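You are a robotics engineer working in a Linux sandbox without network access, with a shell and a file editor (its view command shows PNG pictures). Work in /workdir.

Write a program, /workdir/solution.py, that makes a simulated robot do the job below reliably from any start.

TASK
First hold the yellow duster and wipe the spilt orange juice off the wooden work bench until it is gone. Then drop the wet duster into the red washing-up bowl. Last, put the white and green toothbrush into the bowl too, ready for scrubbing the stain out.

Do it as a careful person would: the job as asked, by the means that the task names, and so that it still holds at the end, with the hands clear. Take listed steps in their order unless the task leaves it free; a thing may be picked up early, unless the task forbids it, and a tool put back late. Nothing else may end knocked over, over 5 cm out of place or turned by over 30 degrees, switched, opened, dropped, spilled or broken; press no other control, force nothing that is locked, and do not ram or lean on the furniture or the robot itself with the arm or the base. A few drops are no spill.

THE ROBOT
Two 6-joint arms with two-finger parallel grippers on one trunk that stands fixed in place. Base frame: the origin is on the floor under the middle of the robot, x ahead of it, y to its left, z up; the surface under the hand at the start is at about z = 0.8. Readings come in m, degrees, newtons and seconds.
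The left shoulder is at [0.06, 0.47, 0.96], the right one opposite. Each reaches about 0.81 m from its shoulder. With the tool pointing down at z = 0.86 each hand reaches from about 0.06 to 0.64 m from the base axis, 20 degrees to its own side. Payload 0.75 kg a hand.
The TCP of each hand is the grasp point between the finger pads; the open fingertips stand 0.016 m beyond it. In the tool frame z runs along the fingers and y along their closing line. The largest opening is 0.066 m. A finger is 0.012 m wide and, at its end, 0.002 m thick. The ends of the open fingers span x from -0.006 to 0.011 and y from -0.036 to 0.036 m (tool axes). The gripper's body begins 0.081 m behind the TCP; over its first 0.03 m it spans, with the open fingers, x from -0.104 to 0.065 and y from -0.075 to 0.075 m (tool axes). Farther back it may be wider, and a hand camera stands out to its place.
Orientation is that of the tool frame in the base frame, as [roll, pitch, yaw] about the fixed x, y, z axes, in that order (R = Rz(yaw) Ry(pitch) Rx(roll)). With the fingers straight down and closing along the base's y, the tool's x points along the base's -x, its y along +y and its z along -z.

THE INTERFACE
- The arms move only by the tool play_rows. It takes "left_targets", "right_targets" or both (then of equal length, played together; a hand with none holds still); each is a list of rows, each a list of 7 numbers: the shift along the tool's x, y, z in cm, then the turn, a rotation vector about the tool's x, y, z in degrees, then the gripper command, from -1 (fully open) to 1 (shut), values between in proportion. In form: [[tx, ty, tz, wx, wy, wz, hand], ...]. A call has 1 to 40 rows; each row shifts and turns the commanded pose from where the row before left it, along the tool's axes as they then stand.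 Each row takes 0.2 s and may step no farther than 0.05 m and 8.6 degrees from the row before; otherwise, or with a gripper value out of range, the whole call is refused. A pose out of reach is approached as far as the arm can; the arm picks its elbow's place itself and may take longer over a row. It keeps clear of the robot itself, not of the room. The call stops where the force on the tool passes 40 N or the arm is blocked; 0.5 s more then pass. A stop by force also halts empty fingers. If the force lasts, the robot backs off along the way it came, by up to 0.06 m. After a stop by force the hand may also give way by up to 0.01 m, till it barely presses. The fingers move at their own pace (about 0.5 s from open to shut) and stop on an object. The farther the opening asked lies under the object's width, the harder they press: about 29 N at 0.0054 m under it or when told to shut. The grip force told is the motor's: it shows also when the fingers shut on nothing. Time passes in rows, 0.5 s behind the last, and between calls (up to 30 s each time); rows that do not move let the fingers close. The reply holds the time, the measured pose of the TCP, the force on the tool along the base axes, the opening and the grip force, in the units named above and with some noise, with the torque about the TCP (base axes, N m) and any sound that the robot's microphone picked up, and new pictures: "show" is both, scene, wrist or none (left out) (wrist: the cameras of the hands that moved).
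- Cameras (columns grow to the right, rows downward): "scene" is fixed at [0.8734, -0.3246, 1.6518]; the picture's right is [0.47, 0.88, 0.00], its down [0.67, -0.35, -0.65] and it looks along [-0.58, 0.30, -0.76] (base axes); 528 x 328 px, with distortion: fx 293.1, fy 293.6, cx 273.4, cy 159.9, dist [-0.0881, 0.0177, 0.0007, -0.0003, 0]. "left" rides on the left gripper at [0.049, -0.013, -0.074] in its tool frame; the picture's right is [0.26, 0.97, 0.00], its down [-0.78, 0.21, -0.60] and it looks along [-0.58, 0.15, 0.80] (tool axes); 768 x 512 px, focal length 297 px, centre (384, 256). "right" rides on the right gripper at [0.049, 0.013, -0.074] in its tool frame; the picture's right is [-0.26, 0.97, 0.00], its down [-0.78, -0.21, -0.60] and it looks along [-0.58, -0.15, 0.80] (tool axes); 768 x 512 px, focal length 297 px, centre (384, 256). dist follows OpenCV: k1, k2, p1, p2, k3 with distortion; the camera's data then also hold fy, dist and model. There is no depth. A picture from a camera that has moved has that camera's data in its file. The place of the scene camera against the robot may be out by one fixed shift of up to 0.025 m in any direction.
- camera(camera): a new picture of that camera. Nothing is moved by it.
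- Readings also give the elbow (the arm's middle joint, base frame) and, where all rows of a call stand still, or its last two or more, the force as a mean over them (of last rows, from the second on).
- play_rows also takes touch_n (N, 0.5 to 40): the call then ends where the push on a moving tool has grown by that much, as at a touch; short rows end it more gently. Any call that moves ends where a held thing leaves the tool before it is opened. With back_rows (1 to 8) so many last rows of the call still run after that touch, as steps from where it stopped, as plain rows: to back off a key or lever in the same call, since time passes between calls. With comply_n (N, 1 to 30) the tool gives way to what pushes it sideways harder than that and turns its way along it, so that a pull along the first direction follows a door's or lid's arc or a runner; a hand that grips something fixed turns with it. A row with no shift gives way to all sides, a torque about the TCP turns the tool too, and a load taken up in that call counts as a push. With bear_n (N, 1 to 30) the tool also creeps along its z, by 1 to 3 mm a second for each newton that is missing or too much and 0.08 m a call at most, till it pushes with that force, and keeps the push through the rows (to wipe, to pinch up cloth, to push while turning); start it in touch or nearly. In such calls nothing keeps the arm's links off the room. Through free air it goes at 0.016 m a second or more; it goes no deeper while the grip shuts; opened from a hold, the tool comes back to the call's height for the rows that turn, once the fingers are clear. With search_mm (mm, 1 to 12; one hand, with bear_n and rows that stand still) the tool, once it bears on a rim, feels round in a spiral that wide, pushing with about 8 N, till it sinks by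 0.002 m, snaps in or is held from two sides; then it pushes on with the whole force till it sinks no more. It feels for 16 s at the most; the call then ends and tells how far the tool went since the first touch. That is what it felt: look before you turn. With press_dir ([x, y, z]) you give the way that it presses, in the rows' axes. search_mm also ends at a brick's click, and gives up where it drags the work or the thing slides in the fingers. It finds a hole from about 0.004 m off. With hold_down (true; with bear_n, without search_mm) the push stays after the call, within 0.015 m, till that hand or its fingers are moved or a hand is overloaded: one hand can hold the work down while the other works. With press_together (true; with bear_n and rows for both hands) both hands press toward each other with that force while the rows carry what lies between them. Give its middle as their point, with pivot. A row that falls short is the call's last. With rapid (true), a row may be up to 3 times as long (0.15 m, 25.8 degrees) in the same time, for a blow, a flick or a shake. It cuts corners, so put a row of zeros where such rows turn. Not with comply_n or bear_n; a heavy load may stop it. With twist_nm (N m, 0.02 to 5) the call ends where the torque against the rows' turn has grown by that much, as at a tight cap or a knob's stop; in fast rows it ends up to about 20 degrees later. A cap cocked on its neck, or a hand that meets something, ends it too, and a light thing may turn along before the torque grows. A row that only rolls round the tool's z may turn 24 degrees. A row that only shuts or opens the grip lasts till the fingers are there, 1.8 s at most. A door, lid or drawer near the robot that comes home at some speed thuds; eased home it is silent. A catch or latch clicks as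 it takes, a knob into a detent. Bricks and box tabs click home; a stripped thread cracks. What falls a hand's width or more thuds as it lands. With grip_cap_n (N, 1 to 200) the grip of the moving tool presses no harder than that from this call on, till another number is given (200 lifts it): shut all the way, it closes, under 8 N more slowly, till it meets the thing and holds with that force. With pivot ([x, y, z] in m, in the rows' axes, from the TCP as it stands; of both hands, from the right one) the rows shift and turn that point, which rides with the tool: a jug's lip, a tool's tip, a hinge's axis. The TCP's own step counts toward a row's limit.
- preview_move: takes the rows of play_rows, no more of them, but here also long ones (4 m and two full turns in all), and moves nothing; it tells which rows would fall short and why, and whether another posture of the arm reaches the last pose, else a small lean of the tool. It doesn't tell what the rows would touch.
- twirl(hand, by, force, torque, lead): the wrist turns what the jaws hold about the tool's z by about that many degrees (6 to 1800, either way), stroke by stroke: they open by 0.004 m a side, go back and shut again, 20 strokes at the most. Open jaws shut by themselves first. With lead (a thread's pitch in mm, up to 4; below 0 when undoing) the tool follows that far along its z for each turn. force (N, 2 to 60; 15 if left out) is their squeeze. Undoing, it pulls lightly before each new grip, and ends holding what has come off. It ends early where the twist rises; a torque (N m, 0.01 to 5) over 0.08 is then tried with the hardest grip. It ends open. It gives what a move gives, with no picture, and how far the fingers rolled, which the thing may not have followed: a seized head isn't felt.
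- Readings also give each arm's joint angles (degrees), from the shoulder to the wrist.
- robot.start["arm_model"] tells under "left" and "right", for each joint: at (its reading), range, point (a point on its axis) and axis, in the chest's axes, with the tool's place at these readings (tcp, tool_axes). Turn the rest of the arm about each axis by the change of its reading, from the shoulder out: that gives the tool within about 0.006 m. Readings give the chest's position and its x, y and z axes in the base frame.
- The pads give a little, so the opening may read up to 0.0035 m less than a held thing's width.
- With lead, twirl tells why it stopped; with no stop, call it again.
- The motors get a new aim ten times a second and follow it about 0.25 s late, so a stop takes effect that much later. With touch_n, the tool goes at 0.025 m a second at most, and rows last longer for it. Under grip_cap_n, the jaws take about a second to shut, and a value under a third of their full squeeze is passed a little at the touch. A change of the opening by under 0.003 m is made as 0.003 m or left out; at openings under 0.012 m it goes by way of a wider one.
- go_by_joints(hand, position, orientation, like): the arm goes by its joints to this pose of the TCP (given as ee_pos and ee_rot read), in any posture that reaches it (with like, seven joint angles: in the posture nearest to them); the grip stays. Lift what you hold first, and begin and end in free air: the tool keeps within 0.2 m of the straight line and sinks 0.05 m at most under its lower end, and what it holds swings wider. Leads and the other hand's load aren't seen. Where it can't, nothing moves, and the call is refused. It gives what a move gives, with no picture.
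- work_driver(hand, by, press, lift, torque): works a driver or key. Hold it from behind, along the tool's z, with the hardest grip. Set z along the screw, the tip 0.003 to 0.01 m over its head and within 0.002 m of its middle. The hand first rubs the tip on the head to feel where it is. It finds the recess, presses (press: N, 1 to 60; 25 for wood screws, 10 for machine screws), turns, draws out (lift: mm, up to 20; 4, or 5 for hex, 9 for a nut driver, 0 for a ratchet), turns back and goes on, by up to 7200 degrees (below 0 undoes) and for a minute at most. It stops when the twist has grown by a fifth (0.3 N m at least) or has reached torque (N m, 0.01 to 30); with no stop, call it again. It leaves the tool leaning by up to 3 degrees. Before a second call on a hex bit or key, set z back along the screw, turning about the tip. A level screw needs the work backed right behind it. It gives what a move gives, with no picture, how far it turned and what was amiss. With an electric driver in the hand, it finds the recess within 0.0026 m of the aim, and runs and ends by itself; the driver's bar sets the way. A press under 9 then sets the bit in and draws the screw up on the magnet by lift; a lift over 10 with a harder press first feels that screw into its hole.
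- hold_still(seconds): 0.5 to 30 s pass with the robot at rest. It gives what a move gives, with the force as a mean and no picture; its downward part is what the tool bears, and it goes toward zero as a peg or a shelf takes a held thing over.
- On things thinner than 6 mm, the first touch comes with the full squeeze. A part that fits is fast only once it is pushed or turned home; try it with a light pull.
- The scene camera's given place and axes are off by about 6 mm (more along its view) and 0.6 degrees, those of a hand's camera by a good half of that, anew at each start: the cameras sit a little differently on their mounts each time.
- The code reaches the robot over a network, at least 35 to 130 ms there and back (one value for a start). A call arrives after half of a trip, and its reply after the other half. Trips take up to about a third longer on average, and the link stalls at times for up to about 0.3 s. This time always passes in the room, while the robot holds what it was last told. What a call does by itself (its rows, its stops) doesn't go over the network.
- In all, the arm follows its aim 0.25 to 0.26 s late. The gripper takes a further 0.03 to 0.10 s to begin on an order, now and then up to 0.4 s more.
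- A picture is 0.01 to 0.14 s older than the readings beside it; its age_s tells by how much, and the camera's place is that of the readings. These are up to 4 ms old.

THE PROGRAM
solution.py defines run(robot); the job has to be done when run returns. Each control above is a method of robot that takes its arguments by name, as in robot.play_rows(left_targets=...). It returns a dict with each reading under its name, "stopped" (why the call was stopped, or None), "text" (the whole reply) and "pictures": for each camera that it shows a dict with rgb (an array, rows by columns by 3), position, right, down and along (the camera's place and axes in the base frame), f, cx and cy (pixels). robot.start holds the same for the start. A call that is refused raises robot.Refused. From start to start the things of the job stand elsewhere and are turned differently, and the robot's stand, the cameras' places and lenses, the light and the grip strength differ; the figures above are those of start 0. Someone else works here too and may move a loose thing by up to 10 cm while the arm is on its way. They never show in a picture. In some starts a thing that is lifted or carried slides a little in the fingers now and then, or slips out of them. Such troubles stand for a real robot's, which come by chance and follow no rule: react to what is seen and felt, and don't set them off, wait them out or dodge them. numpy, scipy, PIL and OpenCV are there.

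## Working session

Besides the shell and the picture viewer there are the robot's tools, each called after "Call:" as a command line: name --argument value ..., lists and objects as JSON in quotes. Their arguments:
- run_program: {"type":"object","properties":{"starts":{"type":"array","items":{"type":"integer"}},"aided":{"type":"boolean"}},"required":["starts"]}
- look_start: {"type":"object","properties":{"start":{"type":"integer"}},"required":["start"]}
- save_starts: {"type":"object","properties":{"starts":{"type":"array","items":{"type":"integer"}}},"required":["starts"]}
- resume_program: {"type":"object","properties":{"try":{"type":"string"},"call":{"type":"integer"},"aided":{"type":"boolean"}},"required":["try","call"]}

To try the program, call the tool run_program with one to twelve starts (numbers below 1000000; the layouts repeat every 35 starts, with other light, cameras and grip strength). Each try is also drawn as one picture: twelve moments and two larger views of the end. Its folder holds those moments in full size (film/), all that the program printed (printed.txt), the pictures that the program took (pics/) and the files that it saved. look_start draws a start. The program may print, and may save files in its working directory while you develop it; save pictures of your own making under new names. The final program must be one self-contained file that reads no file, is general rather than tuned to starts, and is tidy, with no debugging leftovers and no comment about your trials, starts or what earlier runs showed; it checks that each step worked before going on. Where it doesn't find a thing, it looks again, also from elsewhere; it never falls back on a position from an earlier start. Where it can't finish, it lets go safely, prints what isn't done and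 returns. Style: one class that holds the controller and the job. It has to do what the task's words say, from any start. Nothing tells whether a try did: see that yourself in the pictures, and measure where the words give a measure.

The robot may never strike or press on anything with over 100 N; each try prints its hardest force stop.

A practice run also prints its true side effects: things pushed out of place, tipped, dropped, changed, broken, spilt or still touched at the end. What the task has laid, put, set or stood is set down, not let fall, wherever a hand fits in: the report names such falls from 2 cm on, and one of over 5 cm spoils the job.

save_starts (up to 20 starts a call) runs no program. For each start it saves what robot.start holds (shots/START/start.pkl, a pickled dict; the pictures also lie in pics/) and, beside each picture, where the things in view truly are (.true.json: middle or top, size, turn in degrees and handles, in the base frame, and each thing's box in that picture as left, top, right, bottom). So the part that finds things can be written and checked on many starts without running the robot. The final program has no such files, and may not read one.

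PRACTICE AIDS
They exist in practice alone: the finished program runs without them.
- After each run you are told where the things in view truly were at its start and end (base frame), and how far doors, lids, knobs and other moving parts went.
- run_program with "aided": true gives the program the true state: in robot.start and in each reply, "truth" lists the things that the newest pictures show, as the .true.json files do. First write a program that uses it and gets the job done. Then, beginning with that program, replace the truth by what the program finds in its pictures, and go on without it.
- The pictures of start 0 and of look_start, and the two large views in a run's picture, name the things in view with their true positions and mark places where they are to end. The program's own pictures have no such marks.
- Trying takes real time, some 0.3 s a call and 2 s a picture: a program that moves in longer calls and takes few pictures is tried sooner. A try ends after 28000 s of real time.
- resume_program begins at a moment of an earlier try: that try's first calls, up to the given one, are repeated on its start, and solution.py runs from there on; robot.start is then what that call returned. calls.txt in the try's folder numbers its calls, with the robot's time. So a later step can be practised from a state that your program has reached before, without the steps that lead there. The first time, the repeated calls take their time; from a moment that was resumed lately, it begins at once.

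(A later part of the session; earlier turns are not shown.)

```bash
cd /workdir/dev; wc -l p1_vision.py p2_arm.py p3_job.py; cat p3_job.py
```

```text
  385 p1_vision.py
  113 p2_arm.py
  709 p3_job.py
 1207 total


# ----------------------------------------------------------------- the job

class Setback(Exception):
    """A step went wrong; a new attempt may put it right."""


class Job:
    """Drives both arms and carries out the three steps of the job."""

    HAND = hand_points()
    ATTEMPTS = 6

    def __init__(self, robot):
        self.robot, self.reading = robot, robot.start
        self.aim = {hand: self.pose(hand) for hand in SHOULDER}
        self.opening = dict.fromkeys(SHOULDER, FULL_OPENING)
        self.hand = None                        # the hand that works on the bench
        self.has_duster = False
        self.grasp = {}                         # how a hand holds the toothbrush
        self.scene_shift = np.zeros(3)
        self.bowl = self.spill = self.duster = self.brush = None

    # readings

    def pose(self, hand):
        axes = Rotation.from_euler("xyz", self.reading[hand + "_ee_rot"], degrees=True).as_matrix()
        return Pose(np.array(self.reading[hand + "_ee_pos"]), axes)

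    def look(self, camera):
        picture = dict(self.robot.camera(camera=camera)["pictures"][camera])
        if camera == "scene":
            picture["position"] = picture["position"] + self.scene_shift
        return picture

    def grips_brush(self, hand):
        return 0.002 < self.reading[hand + "_width"] < 0.022

    def feels_cloth(self):
        return self.reading[self.hand + "_width"] > 0.0015

    def check_duster(self):
        """The duster must be felt between the fingers or, if the fold is thin, be seen at their tips."""
        pose = self.pose(self.hand)
        tips = grid(drawn_back(pose, -0.022).position, (0.012, 0.015), 0.002, *pose.axes.T[:2])
        if not self.feels_cloth() and share(self.look(self.hand), tips, is_yellow) < 0.2:
            self.has_duster = False
            raise Setback("the duster is not in the fingers")

    # moves

    def play(self, hand, poses, bear=None):
        """Lead the commanded pose through poses, a row each; False if the move was cut short."""
        command = 1 - 2 * self.opening[hand] / FULL_OPENING
        for first in range(0, len(poses), 40):
            way = [self.aim[hand], *poses[first:first + 40]]
            rows = [[*(100 * (b.position - a.position) @ a.axes), *turn_between(a, b), command]
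                    for a, b in zip(way, way[1:])]
            call = {hand + "_targets": np.array(rows).tolist()}
            if bear:
                call.update(bear_n=bear, press_dir=(-Z @ way[0].axes).tolist())
            self.reading = self.robot.play_rows(**call)
            cut_short = self.reading["stopped"] or "out of reach" in self.reading["text"]
            here, aim = self.pose(hand), way[-1]
            if cut_short:
                aim = here
            elif bear:
                aim = Pose(at_height(aim.position, here.position[2] - 0.008), aim.axes)
            self.aim[hand] = aim
            if hand in self.grasp and not self.grips_brush(hand):
                del self.grasp[hand]
                raise Setback("the toothbrush has slipped out")
            if cut_short:
                return False
        return True

    def glide(self, hand, goal, step=0.03):
        """Go in a straight line; a stop may be mere friction, so try once more, slowly."""
        if not any(self.play(hand, straight(self.aim[hand], goal, size)) for size in (step, step / 2)):
            raise Setback(f"the {hand} arm was stopped")

    def travel(self, hand, goal):
        """Go by the joints to a pose in free air."""
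        for _ in range(3):
            if self.play(hand, self.route(hand, goal)):
                return
            if self.has_duster and hand == self.hand:
                self.check_duster()
        raise Setback(f"the {hand} arm was stopped")

    def settle(self, hand, goal, tolerance, axes=(1, 1, 1)):
        """Make up for the soft joints until the readings agree with the goal along these axes."""
        for _ in range(3):
            here, aim = self.pose(hand), self.aim[hand]
            error = (goal.position - here.position) * axes
            if np.linalg.norm(error) < tolerance:
                break
            self.glide(hand, Pose(aim.position + error, goal.axes @ here.axes.T @ aim.axes))

    def nudge(self, hand, shift, step=0.03):
        self.glide(hand, shifted(self.aim[hand], shift), step)

    def back_off(self, hand, distance):
        self.glide(hand, drawn_back(self.aim[hand], distance))

    def grip(self, hand, opening, rows=1, bear=None):
        self.opening[hand] = opening
        self.play(hand, [self.aim[hand]] * rows, bear)

    def touch_down(self, hand):
        """Lower the fingertips the last millimetres, until they stop following."""
        for _ in range(4):
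            height = self.pose(hand).position[2]
            self.play(hand, [self.aim[hand]] * 5, bear=3)
            if height - self.pose(hand).position[2] < 0.007:
                break
        for _ in range(12):
            height = self.pose(hand).position[2]
            self.nudge(hand, -0.003 * Z)
            if height - self.pose(hand).position[2] < 0.0012:
                break

    def park(self, hand):
        self.travel(hand, Pose(SHOULDER[hand] + [0.24, 0.0, 0.15], tool_axes(0, 10)))

    # planning

    def points(self, pose, grasp=None):
        local = np.vstack([self.HAND, brush_points(grasp)]) if grasp else self.HAND
        return pose.position + local @ pose.axes.T

    def cost(self, hand, poses, grasp=None):
        """The cost of the worst of these poses: strain, and nearness to the bowl and the bench."""
        worst = max(strain(hand, pose) for pose in poses)
        if worst == np.inf:
            return worst
        points = [self.points(pose, grasp) for pose in poses]
        body = min(cloud[:len(self.HAND)][self.HAND[:, 2] < -0.08, 2].min() for cloud in points) - BENCH_Z
        room = off_bowl(self.bowl, np.vstack(points))
        if room < 0.005 or body < 0.014:
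            return np.inf
        return worst + 6 * ramp(room, 0.045, 0.005) ** 2 + 2 * ramp(body, 0.035, 0.014) ** 2

    def route(self, hand, goal):
        """Rows along a straight line in joint space, arched as far as the bowl and the bench need."""
        def room(pose):
            points = self.points(pose, self.grasp.get(hand))
            height = points[:, 2].min() - BENCH_Z
            if self.has_duster and hand == self.hand:
                points = np.vstack([points, spots_round(pose.position - DUSTER_HANG * Z, 0.04)])
            return min(height, off_bowl(self.bowl, points)) if self.bowl else height

        start, end = joints_at(hand, self.aim[hand]), joints_at(hand, goal)
        needed = min(0.05, room(self.aim[hand]), room(goal)) - 0.004
        best, most = None, -np.inf
        for arch in range(0, 36, 3):
            parts = np.linspace(0, 1, int(np.abs(end - start).max() / 7 + arch / 2) + 3)[1:-1]
            postures = start + np.outer(parts, end - start)
            postures[:, 1] -= arch * ramp(np.minimum(parts, 1 - parts), 0.0, 0.15)
            way = [pose_at(hand, joints) for joints in postures]
            least = min(map(room, way))
            if least > most:
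                best, most = way, least
            if least >= needed:
                break
        way = [self.aim[hand], *best, goal]
        return [pose for a, b in zip(way, way[1:]) for pose in straight(a, b, 0.045)]

    def leanings(self, hand, point, aside=0):
        """Priced ways to hold a hand over a point; cheapest upright, facing outward or so far aside."""
        outward = azimuth(point - SHOULDER[hand]) + aside
        return [((turn / 70) ** 2 + (pitch / 35) ** 2 + (roll / 20) ** 2, tool_axes(outward + turn, pitch, roll))
                for turn, pitch, roll in product(range(-60, 61, 15), range(0, 49, 6), range(-20, 21, 10))]

    # finding things

    def view(self, hand, point, distance, aside=0):
        """A hand's picture of a point from this distance; None if the arm can't get there."""
        views = [(price, Pose(point - distance * axes @ SIGHT, axes))
                 for price, axes in self.leanings(hand, point, aside)]
        view = cheapest(views, lambda pose: self.cost(hand, [pose]))
        if view is None:
            return None
        self.travel(hand, view)
        return self.look(hand)

    def overviews(self, hand):
        """Fresh pictures of the bench: the scene camera's, then a hand's from several places."""
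        yield self.look("scene")
        outward = azimuth(self.bowl.centre - SHOULDER[hand])
        lookouts = (-20, 0.42, 15), (-30, 0.5, 30), (0, 0.52, 35), (-10, 0.33, 0), (25, 0.42, 15)
        for turn, radius, pitch in lookouts:
            place = SHOULDER[hand] + radius * rot(Z, outward + turn) @ X
            self.travel(hand, Pose(at_height(place, 1.12), tool_axes(outward + turn, pitch)))
            yield self.look(hand)
        self.park(hand)
        yield self.look("scene")

    def bowl_views(self, hand):
        """Fresh pictures into the bowl: by this hand, by the scene camera, by the other hand."""
        point = at_height(self.bowl.centre, RIM_Z - 0.04)
        yield self.view(hand, point, 0.26) or self.look(hand)
        self.park(hand)
        yield self.look("scene")
        picture = self.view(OTHER[hand], point, 0.26) or self.look(OTHER[hand])
        self.park(OTHER[hand])
        yield picture

    def anywhere(self, finder, picture):
        return finder(picture, np.array([0.52, self.bowl.centre[1], BENCH_Z]), (0.38, 0.56))

    def sightings(self, finder, point, distance):
        """What the working hand's camera finds near a point, from one side after the other."""
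        for aside in (0, 50, -50):
            picture = self.view(self.hand, point, distance, aside)
            found = picture and finder(picture, point, (0.19, 0.17))
            if found:
                yield found

    def confirm(self, finder, guess, distance):
        """Look at a thing from nearby, and once more if it lies well off where it was expected."""
        for _ in range(2):
            point = guess.centre
            guess = next(self.sightings(finder, point, distance), None)
            if not guess or np.linalg.norm(guess.centre - point) < 0.04:
                break
        return guess

    def locate(self, finder, distance, pictures=()):
        """Find a thing on the bench in any overview, and confirm it with the hand's camera."""
        for picture in chain(pictures, self.overviews(self.hand)):
            guess = self.anywhere(finder, picture)
            found = guess and self.confirm(finder, guess, distance)
            if found:
                return found
        return None

    def refit_bowl(self):
        self.bowl = find_bowl(self.look("scene"), self.bowl) or self.bowl

    def check_bowl(self):
        before = self.bowl
        self.refit_bowl()
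        if np.linalg.norm(self.bowl.centre - before.centre) > 0.025:
            raise Setback("the bowl has been moved")

    def choose_hand(self):
        """Find the bowl, and take for the bench work the hand that is nearer to the duster."""
        pictures = [self.robot.start["pictures"][camera] for camera in ("scene", *SHOULDER)]
        self.bowl = find_bowl(pictures[0])
        if not self.bowl:
            for hand in SHOULDER:
                self.park(hand)
            self.bowl = next(filter(None, map(find_bowl, [self.look("scene"), *pictures[1:]])), None)
        if not self.bowl:
            raise Setback("the bowl is nowhere to be seen")
        for picture in chain(pictures, *map(self.overviews, SHOULDER)):
            duster = self.anywhere(find_duster, picture)
            if duster:
                self.hand = min(SHOULDER, key=lambda hand: np.linalg.norm(duster.centre - SHOULDER[hand]))
                return
        raise Setback("the duster is nowhere to be seen")

    def survey(self):
        """Find the spill and the toothbrush, and by them the error of the scene camera's place."""
        self.choose_hand()
        self.park(OTHER[self.hand])
        self.refit_bowl()
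        scene, wrist = self.look("scene"), self.robot.start["pictures"][self.hand]
        self.brush = self.locate(find_brush, 0.19, [wrist, scene])
        rough = self.locate(find_spill, 0.2, [scene, wrist]) or self.anywhere(find_spill, scene)
        if not rough:
            raise Setback("the juice is nowhere to be seen")
        # Glare on the juice hides a part of it, and another part from another side.
        patches = [patch for patch in (rough, *self.sightings(find_spill, rough.centre, 0.14))
                   if np.linalg.norm(patch.centre - rough.centre) < 0.06]
        largest = max(patches, key=lambda patch: patch.area)
        self.spill = largest._replace(points=np.vstack([patch.points for patch in patches]))
        far_spill = find_spill(scene, largest.centre, (0.19, 0.17))
        pairs = [(patch, far_spill) for patch in patches if far_spill and 0.7 < patch.area / far_spill.area < 1.4]
        pairs.append((self.brush, self.brush and find_brush(scene, self.brush.centre, (0.19, 0.17))))
        shifts = [near.centre - far.centre for near, far in pairs
                  if far and np.linalg.norm(near.centre - far.centre) < 0.045]
        if shifts:
            shift = np.mean(shifts, axis=0)
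            self.scene_shift = self.scene_shift + shift
            self.bowl = Bowl(self.bowl.centre + shift, self.bowl.yaw)

    # the duster

    def pinch(self, cloth, options):
        """Pinch up the cloth seen at these points, in the cheapest of these priced poses."""
        hand = self.hand
        pose = cheapest(options, lambda pose: self.cost(hand, [pose, drawn_back(pose, 0.06)]))
        if pose is None:
            raise Setback("the duster lies out of reach")
        self.travel(hand, drawn_back(pose, 0.1))
        self.glide(hand, drawn_back(pose, 0.055))
        if share(self.look(hand), cloth[None], is_wood) > 0.35:
            raise Setback("the duster is no longer where it was seen")
        self.glide(hand, shifted(pose, 0.015 * Z), 0.012)
        self.grip(hand, FULL_OPENING, rows=10, bear=3)
        self.grip(hand, 0.0, rows=2, bear=3)
        self.has_duster = True
        self.back_off(hand, 0.06)
        for rise in (0.15, 0.1, 0.05):
            raised = shifted(self.aim[hand], rise * Z)
            if self.cost(hand, [raised]) < np.inf:
                self.glide(hand, raised)
                break
        self.check_duster()

    def take_duster(self):
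        duster = self.locate(find_duster, 0.15)
        if not duster:
            raise Setback("the duster is nowhere to be seen")
        self.duster = self.duster or duster
        spots = [spot for spot in spots_round(duster.centre, 0.06)
                 if np.linalg.norm(duster.points - spot, axis=1).min() < 0.003]
        options = [(price + (np.linalg.norm(spot - duster.centre) / 0.025) ** 2,
< truncated lines 327-416 >
...p.arange(1.0, 1.15, 0.02)):
            point = at_height(self.bowl.centre - short * rot(Z, outward) @ X, z)
            options.append(((short / 0.035) ** 2 + (pitch / 70) ** 2 + 8 * (z - 1),
                            tips_at(point, tool_axes(outward, pitch))))
        pose = cheapest(options, lambda pose: self.cost(hand, [pose]))
        if pose is None:
            raise Setback("the bowl lies out of reach")
        self.travel(hand, pose)
        self.grip(hand, 0.0, rows=3)
        self.check_duster()
        self.check_bowl()
        self.has_duster = False
        self.grip(hand, FULL_OPENING, rows=4)

    def duster_is_in_bowl(self):
        """Look for the duster in the bowl; if it hangs over the rim, take it up from there."""
        for picture in self.bowl_views(self.hand):
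            inside, on_rim = duster_in_bowl(picture, self.bowl)
            if len(on_rim) > 40:
                spot = on_rim[np.linalg.norm(on_rim - on_rim.mean(0), axis=1).argmin()]
                here, *beside = beyond_wall(self.bowl, [spot, spot + 0.01 * X, spot + 0.01 * Y])
                across = azimuth(beside - here)
                self.pinch(on_rim, [(pitch / 20, tips_at(spot + 0.018 * Z, tool_axes(across + turn, pitch)))
                                    for turn, pitch in product((0, 180), range(0, 51, 10))])
                return False
            if inside or self.anywhere(find_duster, picture):
                return inside
        return False

    def drop_duster(self):
        if self.has_duster:
            self.release_over_bowl()
        if not self.duster_is_in_bowl():
            if not self.has_duster:
                self.take_duster()
            raise Setback("the duster has missed the bowl")

    # the toothbrush

    def plan_grasp(self, brush, offsets, rolls, skews):
        options = [(((pitch - 15) / 20) ** 2 + (roll / 10) ** 2 + (skew / 14) ** 2 + (offset / 0.045) ** 3,
                    (Brush(brush.centre, end * brush.axis), Grasp(offset, pitch, roll, skew)))
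                   for end, offset, pitch, roll, skew in product((1, -1), offsets, range(0, 41, 5), rolls, skews)]
        return cheapest(options, lambda option: self.cost(
            self.hand, [drawn_back(grasping(*option), distance) for distance in (0.0, 0.09)]))

    def retrace(self, brush, grasp, leeway, tip=None):
        """Move the toothbrush's known line onto what the hand's camera shows, if that is near enough.

        Also gives where its far end shows, for comparison at the next look.
        """
        picture = self.look(self.hand)
        seen, length = trace_brush(picture, brush, leeway) or (brush, 0.0)
        near, far = (free_end(picture, seen, side * length / 2) for side in (-1, 1))
        known = (brush.centre - seen.centre) @ seen.axis
        middle = known if near is None else (BRUSH_LENGTH - length) / 2
        centre = seen.centre + middle * seen.axis
        astray = abs(middle - known) > 0.03 or abs(middle) + length / 2 > BRUSH_LENGTH / 2 + 0.055
        if far is not None:
            expected, tolerance = (centre + BRUSH_LENGTH / 2 * seen.axis, 0.055) if tip is None else (tip, 0.03)
            astray |= np.linalg.norm(far - expected) > tolerance
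        if astray or length < 0.08 or abs(middle - grasp.offset) > length / 2:
            raise Setback("the toothbrush is no longer where it was seen")
        return Brush(centre, seen.axis), tip if far is None else far

    def pick(self, brush, grasp):
        """Bring the fingers down round the toothbrush by sight, and shut them."""
        hand = self.hand
        self.travel(hand, drawn_back(grasping(brush, grasp), 0.09))
        brush, tip = self.retrace(brush, grasp, 0.03)
        self.opening[hand] = 0.056 if abs(grasp.skew) > 20 else 0.044
        self.glide(hand, drawn_back(grasping(brush, grasp), 0.04))
        brush, tip = self.retrace(brush, grasp, 0.015, tip)
        pose = grasping(brush, grasp)
        low = shifted(pose, (0.011 + self.opening[hand] / 2 * np.sin(np.radians(abs(grasp.roll)))) * Z)
        self.settle(hand, drawn_back(pose, 0.035), 0.005)
        self.nudge(hand, low.position - self.pose(hand).position, 0.012)
        self.settle(hand, low, 0.003, axes=(1, 1, 0))
        self.touch_down(hand)
        if abs(grasp.skew) < 10 and abs(grasp.roll) <= 10:      # else a finger hides most of it
            self.retrace(brush, grasp, 0.012, tip)
        if abs(grasp.roll) > 5:
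            self.grip(hand, 0.026)
            self.touch_down(hand)
        self.grip(hand, 0.0, rows=2)
        if not self.grips_brush(hand):
            raise Setback("the fingers have missed the toothbrush")
        self.grasp[hand] = grasp._replace(skew=0)

    def plan_laying(self, hand, spot, headings, rolls, hover, limit=np.inf):
        """The best pose to lay the held toothbrush level near a spot."""
        grasp = self.grasp.get(hand, Grasp(0.0, 15, 0, 0))
        options = [((roll / 25) ** 2 + (np.linalg.norm(point - spot) / 0.05) ** 2,
                    grasping(Brush(point, rot(Z, heading) @ X), grasp._replace(roll=roll)))
                   for point, heading, roll in product(spots_round(spot, 0.04), headings, rolls)]
        return cheapest(options, lambda pose: self.cost(
            hand, [drawn_back(pose, distance) for distance in np.linspace(0, hover, 4)], grasp), limit)

    def plan_into_bowl(self, hand, limit=np.inf):
        floor = at_height(self.bowl.centre, BRUSH_Z + BOWL_FLOOR)
        return self.plan_laying(hand, floor, range(0, 360, 20), (-15, 0, 15), 0.17, limit)

    def lay(self, hand, pose):
        """Lower the held thing until it rests, and only then let go of it."""
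        self.glide(hand, shifted(pose, 0.016 * Z), 0.015)
        self.touch_down(hand)
        self.grasp.pop(hand, None)
        self.grip(hand, 0.04, rows=2)

    def draw_nearer(self):
        """Slide an awkwardly held toothbrush to the wiped place, pointing away from the shoulder."""
        hand = self.hand
        spot = at_height(self.spill.centre - 0.03 * X, BRUSH_Z)
        outward = azimuth(spot - SHOULDER[hand])
        pose = self.plan_laying(hand, spot, outward + np.array([-15, 0, 15]), [self.grasp[hand].roll], 0.08)
        if pose is None:
            raise Setback("there is no place to slide the toothbrush to")
        self.nudge(hand, 0.025 * Z)
        self.glide(hand, shifted(pose, 0.022 * Z), 0.012)
        self.lay(hand, pose)
        self.back_off(hand, 0.08)
        self.grip(hand, FULL_OPENING)

    def rake_nearer(self, brush):
        """Reach over a toothbrush that is too far off to grasp, and pull it in with shut fingers."""
        hand = self.hand
        along = np.clip((SHOULDER[hand] - brush.centre) @ brush.axis, -0.05, 0.05)
        way = at_height(brush.centre + along * brush.axis - SHOULDER[hand], 0.0)
        behind = SHOULDER[hand] + min(np.linalg.norm(way) + 0.03, FULL_REACH) * unit(way)
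        inward = unit(at_height(self.spill.centre - behind, 0.0))
        above, *sweep = (
            tips_at(at_height(behind + back * inward, BENCH_Z + height), tool_axes(azimuth(way), pitch))
            for back, height, pitch in ((0.07, 0.05, 45), (0.0, 0.04, 54), (0.0, 0.012, 54),
                                        (0.02, 0.0, 48), (0.12, 0.0, 32), (0.12, 0.09, 32)))
        room = min(off_bowl(self.bowl, self.points(pose)) for pose in sweep)
        if np.linalg.norm(way) > FULL_REACH or room < 0.015:
            raise Setback("the toothbrush lies out of reach")
        self.opening[hand] = 0.0
        self.travel(hand, above)
        for pose in sweep:
            self.play(hand, straight(self.aim[hand], pose, 0.008))
        self.grip(hand, FULL_OPENING)

    def take_brush(self):
        """Pick the toothbrush off the bench; False if it isn't there."""
        offsets = (0.0,) if self.plan_into_bowl(self.hand, EASY) else (0.03, 0.04)
        for _ in range(3):
            brush = self.locate(find_brush, 0.16)
            if not brush:
                return False
            firm = self.plan_grasp(brush, offsets, range(-10, 11, 5), (-8, 0, 8))
            plan = firm or self.plan_grasp(brush, (0.04, 0.06, 0.07), range(-30, 31, 10), range(-40, 41, 10))
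            if plan is None:
                self.rake_nearer(brush)
                continue
            self.pick(*plan)
            if firm:
                self.back_off(self.hand, 0.1)
                return True
            self.draw_nearer()
        raise Setback("the toothbrush lies out of reach")

    def plan_handover(self, giver, taker, catch):
        """Poses for both hands on the level toothbrush, low over the bench beside the bowl."""
        side, held = np.sign(SHOULDER[taker][1]), self.grasp[giver]
        nearest = min(self.duster.centre[0], self.bowl.centre[0] - 0.1)
        options = []
        for ahead, across, z, heading, give, take in product((0.14, 0.1, 0.06, 0.03), (0.0, 0.025, 0.05, 0.075),
                                                             (1.0, 1.02, 1.04), (0, 15, 30), (60, 70), (50, 60)):
            centre = np.array([nearest + ahead, self.spill.centre[1] + side * across, z])
            axis = rot(Z, side * heading) @ X
            options.append((10 * (0.14 - ahead) + 15 * across + 15 * (z - 1),
                            (grasping(Brush(centre, axis), held._replace(roll=side * give)),
                             grasping(Brush(centre, -axis), catch._replace(roll=side * take)))))
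        return cheapest(options, lambda poses: (
            self.cost(giver, [poses[0], drawn_back(poses[0], 0.1)], held)
            + self.cost(taker, [drawn_back(poses[1], -0.015), drawn_back(poses[1], 0.1)])))

    def offer_brush(self, giver, offer, meeting, catch):
        """Move the toothbrush in before the other hand's camera; gives that hand's pose to grasp it."""
        pictures, goals = [], []
        for distance in (0.07, 0.0):
            self.glide(giver, drawn_back(offer, distance))
            here = self.pose(giver)
            turn = here.axes @ offer.axes.T
            goals.append(Pose(here.position + turn @ (meeting.position - offer.position), turn @ meeting.axes))
            pictures.append(self.look(OTHER[giver]))
        shift = find_offered_brush(pictures, goals, catch)
        return goals[-1] if shift is None else shifted(goals[-1], shift)

    def hand_over(self, giver):
        """Pass the toothbrush to the other hand; the giver lets go only once the taker grips it."""
        taker = OTHER[giver]
        catch = Grasp(0.06 - self.grasp[giver].offset, 15, 0, 0)
        plan = self.plan_handover(giver, taker, catch)
        if plan is None:
            raise Setback("the hands can't meet")
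        offer, meeting = plan
        self.travel(giver, drawn_back(offer, 0.07))
        self.travel(taker, drawn_back(meeting, 0.1))
        for depth in (0.012, 0.028):
            goal = drawn_back(self.offer_brush(giver, offer, meeting, catch), -depth)
            self.glide(taker, drawn_back(goal, 0.055))
            self.settle(taker, drawn_back(goal, 0.055), 0.005)
            self.nudge(taker, goal.position - self.pose(taker).position, 0.012)
            self.settle(taker, goal, 0.005)
            self.grip(taker, 0.0, rows=2)
            if self.grips_brush(taker):
                self.grasp = {taker: catch}
                self.grip(giver, FULL_OPENING, rows=2)
                self.back_off(giver, 0.1)
                self.park(giver)
                return
            self.grip(taker, FULL_OPENING)
            self.back_off(taker, 0.11)
        raise Setback("the other hand has missed the toothbrush")

    def brush_is_in_bowl(self, hand):
        return (brush_in_bowl(self.look(hand), self.bowl)
                or any(brush_in_bowl(picture, self.bowl) for picture in self.bowl_views(hand)))

    def put_brush_in_bowl(self):
        self.refit_bowl()
        if not self.grasp and not self.take_brush():
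            if self.brush_is_in_bowl(self.hand):
                return
            raise Setback("the toothbrush is nowhere to be seen")
        if self.hand in self.grasp and not self.plan_into_bowl(self.hand, 2 * EASY):
            self.hand_over(self.hand)
        hand, = self.grasp
        pose = self.plan_into_bowl(hand)
        if pose is None:
            raise Setback("the bowl's floor lies out of reach")
        self.travel(hand, drawn_back(pose, 0.17))
        self.check_bowl()
        self.lay(hand, pose)
        self.back_off(hand, 0.18)
        self.grip(hand, FULL_OPENING)
        if not self.brush_is_in_bowl(hand):
            raise Setback("the toothbrush doesn't show in the bowl")

    # the whole

    def holds(self, hand):
        return hand in self.grasp or (self.has_duster and hand == self.hand)

    def regroup(self):
        """After a setback: open empty hands and get both clear of the bench and of each other."""
        for hand in sorted(SHOULDER, key=self.holds):
            if not self.holds(hand):
                self.grip(hand, FULL_OPENING)
            height = self.pose(hand).position[2]
            apart = np.linalg.norm(self.pose(hand).position - self.pose(OTHER[hand]).position)
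            if height < 0.94 or apart < 0.15:
                self.back_off(hand, max(0.98 - height, 0.08))
            if self.hand == OTHER[hand] and not self.holds(hand):
                self.park(hand)

    def let_go(self):
        """Set down whatever is still held, on the bench or else in the bowl."""
        for hand in filter(self.holds, SHOULDER):
            spot = at_height(self.spill.centre - 0.05 * X, BRUSH_Z)
            pose = self.plan_laying(hand, spot, range(0, 360, 20), (-15, 0, 15), 0.17) or self.plan_into_bowl(hand)
            with suppress(Setback, self.robot.Refused):
                if pose:
                    self.travel(hand, drawn_back(pose, 0.17))
                    self.lay(hand, pose)
            self.grasp.pop(hand, None)
            self.grip(hand, FULL_OPENING)
        self.has_duster = False

    def attempt(self, step):
        for _ in range(self.ATTEMPTS):
            try:
                step()
                return True
            except (Setback, self.robot.Refused) as setback:
                print(f"Setback: {setback}")
            with suppress(Setback, self.robot.Refused):
                self.regroup()
        return False

    def run(self):
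        steps = [(self.wipe_up_juice, "wipe up the juice"),
                 (self.drop_duster, "drop the duster into the bowl"),
                 (self.put_brush_in_bowl, "put the toothbrush into the bowl")]
        while steps and self.attempt(steps[0][0]):
            print(f"Done: {steps.pop(0)[1]}")
        with suppress(Setback, self.robot.Refused):
            self.let_go()
            self.regroup()
            for hand in SHOULDER:
                self.park(hand)
        for _, name in steps:
            print(f"NOT done: {name}")


def run(robot):
    Job(robot).run()
```

```bash
cd /workdir/dev; cat mock.py; cat build.sh
```

```text
import sys,time,base
from base import *
from mont import truth,load
VERB=len(sys.argv)>1
class Mock:
    class Refused(Exception): pass
    def __init__(s,i):
        s.start=dict(load(i)); s.T={t['name']:t for t in truth(i)}; s.t=0; s.calls=0; s.pics=0
        s.cmd={h:Pose(np.array(s.start[h+'_ee_pos']),Rotation.from_euler('xyz',s.start[h+'_ee_rot'],degrees=True).as_matrix()) for h in SHOULDER}
        s.w={h:0.066 for h in SHOULDER}; s.D=at_height(s.T['yellow duster']['centre'],DUSTER_Z)
        b=s.T['washing up bowl']; s.B=Bowl(at_height(b['centre'],0.8),b['yaw']); t=s.T['old toothbrush']; s.br=Brush(at_height(t['centre'],BRUSH_Z),rot(Z,t['yaw'])@X)
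        s.dropped=False; s.wiped=False; s.minroom=(9,''); s.minb=(999,''); s.minw=(999,''); s.hh=9; s.notes=[]; s.top={}; s.cl=9
    def camera(s,camera): s.pics+=1; return {'pictures':{camera:{'position':np.zeros(3)}}}
    def play_rows(s,**k):
        h='left' if 'left_targets' in k else 'right'; rows=k[h+'_targets']; assert 1<=len(rows)<=40
        f=sys._getframe(1); n=[]
        while f: n.append(f.f_code.co_name); f=f.f_back
        wh=[x for x in n if x not in('play','glide','travel','<genexpr>','nudge','grip','settle','back_off','touch_down')][0]
        for r in rows:
            assert np.linalg.norm(r[:3])<=5 and np.linalg.norm(r[3:6])<=8.6 and abs(r[6])<=1
            p=s.cmd[h]; p=s.cmd[h]=Pose(p.position+p.axes@r[:3]/100,p.axes@rot(r[3:6],1)); s.t+=0.2
            pts=p.position+Job.HAND@p.axes.T; s.minroom=min(s.minroom,(round(off_bowl(s.B,pts),3),wh)); q=joints_at(h,p)
            
            s.top[wh]=max(s.top.get(wh,0),p.position[2])
            if wh=='release_over_bowl': s.cl=min(s.cl,off_bowl(s.B,grid(p.position-DUSTER_HANG*Z,(0.04,0.04),0.02).reshape(-1,3)))
            if 0 and q[2]<32: print(wh,n[:5],p.position.round(3),q.round(),j.aim[h].position.round(3))
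            s.minb=min(s.minb,(round(q[2]),wh)); s.minw=min(s.minw,(round(q[4]),wh))
            o=s.cmd[OTHER[h]]
            if np.linalg.norm(o.position-p.position)<0.3:
                from scipy.spatial import cKDTree
                s.hh=min(s.hh,cKDTree(pts).query(o.position+Job.HAND@o.axes.T)[0].min())
        if 'bear_n' in k: s.cmd[h]=Pose(at_height(p.position,s.floor(p)-0.008),p.axes)
        g=rows[-1][6]; w=0.033*(1-g); s.w[h]=max(w,0.011); s.t+=0.5; s.calls+=1
        if wh=='wipe': s.wiped=True
        if wh=='release_over_bowl' and g<0: s.notes.append(f'drop{np.linalg.norm((p.position+p.axes@PAD-s.B.centre)[:2]):.3f}@{p.position[2]:.2f}')
        if wh=='lay' and g<0 and 'draw_nearer' in n: s.br=Brush(at_height(p.position+p.axes@brush_points(s.g).mean(0),BRUSH_Z),rot(Z,azimuth(p.axes[:,1])-90)@X); s.notes.append('DRAG')
        if wh=='pick' and g==1: s.g=sys._getframe(3).f_locals.get('grasp'); s.notes.append(str(tuple(s.g)))
        if wh=='hand_over' and g==1 and len(rows)==2 and h=='left': s.notes.append(f'H{(p.position-s.D).round(2)}')
        o={'stopped':None,'text':''}
        for h in SHOULDER:
            p=s.cmd[h]; o[h+'_ee_pos']=at_height(p.position,max(p.position[2],s.floor(p))); o[h+'_ee_rot']=Rotation.from_matrix(p.axes).as_euler('xyz',degrees=True); o[h+'_width']=s.w[h]
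        return o
    def floor(s,p): return 0.8+(0.007 if beyond_wall(s.B,p.position)[0]<0 else 0)-0.016*p.axes[2,2]+0.011*abs(p.axes[2,0])
def patch(c,r):
    P=grid(c,(r,r),0.003).reshape(-1,3); P=P[np.linalg.norm(P-c,axis=1)<r]; return Patch(c,P,3.14*r*r)
for i in (map(int,sys.argv[1:]) if sys.argv[1:] else range(35)):
    m=Mock(i)
    base.find_bowl=lambda p,g=None:m.B
    base.find_duster=lambda *a:patch(m.D,0.08)
    base.find_spill=lambda *a:None if m.wiped else patch(at_height(m.D+[0.238,-0.012,0],0.8),0.046)
    base.find_offered_brush=lambda *a:None
    base.free_end=lambda *a:None
    base.find_brush=lambda *a:m.br
    base.trace_brush=lambda p,g,l:(g,0.178)
    base.share=lambda p,pts,t:0.0 if pts.shape[0]==1 else 1.0
    base.duster_in_bowl=lambda *a:(True,[]); base.brush_in_bowl=lambda *a:True
    out=[]; base.print=out.append
    W=[]; ch=cheapest
    def ch2(o,c,l=np.inf):
        r=ch(o,c,l)
        if sys._getframe(1).f_code.co_name=='wipe' and r: W.append((round(np.ptp([p.position[1] for p in r[1:]]),3),round(np.ptp([p.position[0] for p in r[1:]]),3),round(c(r),1),round(min(off_bowl(m.B,p.position+Job.HAND@p.axes.T) for p in r),3)))
        return r
    base.cheapest=ch2
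    t0=time.time(); j=Job(m); j.run()
    print(i,f'{m.minroom[0]}{m.minroom[1][:5]} hh{m.hh:.3f}',*map(float,W[0]),[o for o in out if not o.startswith('Done')][:2] or '')
#!/bin/bash
# build.sh final | dev [extra.py]
cd /workdir/dev
cat p1_vision.py p2_arm.py p3_job.py > base.py
if [ "$1" = final ]; then cp base.py ../solution.py; else cat base.py hook.py $2 > ../solution.py; fi
python -m py_compile ../solution.py && python -m pyflakes base.py 2>/dev/null; wc -l base.py
```

```bash
cd /workdir/dev; sed -n 322,420p p3_job.py
```

```text
                    tips_at(at_height(spot, BENCH_Z + 0.005), axes))
                   for spot, (price, axes) in product(spots, self.leanings(self.hand, duster.centre))]
        self.pinch(duster.points, options)

    def strokes(self, patch, side, shorten, keep_off):
        """The corners of a zigzag over a patch, along the bench; they keep off the toothbrush."""
        low, high = patch.points.min(0), patch.points.max(0)
        middle = at_height((low + high) / 2, BENCH_Z + 0.005)
        length, width = np.maximum((high - low)[:2] / 2, [0.025, 0.012])
        far, near, width = length + 0.014 - shorten, -length - 0.022, width + 0.008 - shorten / 2
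        keep_off = np.clip(off_brush(self.brush, patch.points) - 0.015, keep_off, 0.07)
        corners = []
        for number, lane in enumerate((0, 0, 0.5, 1, 1, 0, -0.5, -1, -1)):
            reach = (far if number % 2 else near) * X + width * side * lane * Y
            ends = [middle + part * reach for part in np.linspace(1, 0.4, 13)]
            corners.append(next((end for end in ends if off_brush(self.brush, end) > keep_off), ends[-1]))
        return corners

    def wipe(self, patch, side, keep_off):
        """Lay the duster down short of the patch and rub it to and fro, pressing lightly."""
        hand = self.hand
        self.brush = self.anywhere(find_brush, self.look("scene")) or self.brush
        leanings = self.leanings(hand, patch.centre)
        options = []
        for shorten in (0.0, 0.012, 0.024):
            corners = self.strokes(patch, side, shorten, keep_off)
            corners.insert(0, corners[0] + [-0.05, 0.0, 0.16])
            options += [(price + shorten / 0.008, [tips_at(corner, axes) for corner in corners])
                        for price, axes in leanings]
        plan = cheapest(options, lambda poses: self.cost(hand, poses))
        if plan is None:
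            raise Setback("the juice lies out of reach")
        above, landing, *corners = plan
        self.travel(hand, above)
        self.check_duster()
        self.glide(hand, shifted(landing, 0.012 * Z), 0.02)
        self.grip(hand, 0.0, rows=7, bear=3)
        done = 0
        for corner in corners:
            level = Pose(at_height(corner.position, self.aim[hand].position[2]), corner.axes)
            if not self.play(hand, straight(self.aim[hand], level, 0.015), bear=3) and not self.feels_cloth():
                break
            done += np.linalg.norm((self.pose(hand).position - corner.position)[:2]) < 0.035
        self.glide(hand, shifted(landing, 0.03 * Z))
        self.glide(hand, above)
        self.check_duster()
        if done < len(corners) - 1:
            raise Setback("the strokes fell short")

    def juice_left(self):
        """Look past the hanging duster at the place of the spill; None if it is clean."""
        hand, centre = self.hand, self.spill.centre
        heading = -90 * np.sign(SHOULDER[hand][1])
        for back in (0.19, 0.16, 0.22):
            point = at_height(centre - back * X, 0.99)
            views = [(pitch / 10, Pose(point, tool_axes(heading, pitch))) for pitch in (0, 5, 10, 15, 20)]
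            view = cheapest(views, lambda pose: self.cost(hand, [pose]))
            if view is None:
                continue
            self.travel(hand, view)
            for camera in (hand, "scene"):
                picture = self.look(camera)
                rest = find_spill(picture, centre, (0.16, 0.09), 0.00015 if camera == hand else 0.0005)
                if rest and np.linalg.norm(rest.centre - centre) < 0.08:
                    return rest
                if share(picture, grid(centre, (0.055, 0.055), 0.002), is_wood) > 0.85:
                    return None
        raise Setback("the place of the spill can't be seen")

    def wipe_up_juice(self):
        if not self.spill:
            self.survey()
        if not self.has_duster:
            self.take_duster()
        for side in (1, -1):
            self.wipe(self.spill, side, keep_off=0.035)
        for side in (1, -1, 1):
            rest = self.juice_left()
            if not rest:
                return
            self.wipe(rest, side, keep_off=0.02)
        if self.juice_left():
            raise Setback("juice is left on the bench")

    def release_over_bowl(self):
        hand = self.hand
        self.refit_bowl()
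        outward = azimuth(self.bowl.centre - SHOULDER[hand])
        options = []
        for short, pitch, z in product(np.arange(0, 0.1, 0.01), range(0, 86, 5), np.arange(1.0, 1.15, 0.02)):
            point = at_height(self.bowl.centre - short * rot(Z, outward) @ X, z)
            options.append(((short / 0.035) ** 2 + (pitch / 70) ** 2 + 8 * (z - 1),
                            tips_at(point, tool_axes(outward, pitch))))
        pose = cheapest(options, lambda pose: self.cost(hand, [pose]))
        if pose is None:
            raise Setback("the bowl lies out of reach")
        self.travel(hand, pose)
        self.grip(hand, 0.0, rows=3)
        self.check_duster()
```

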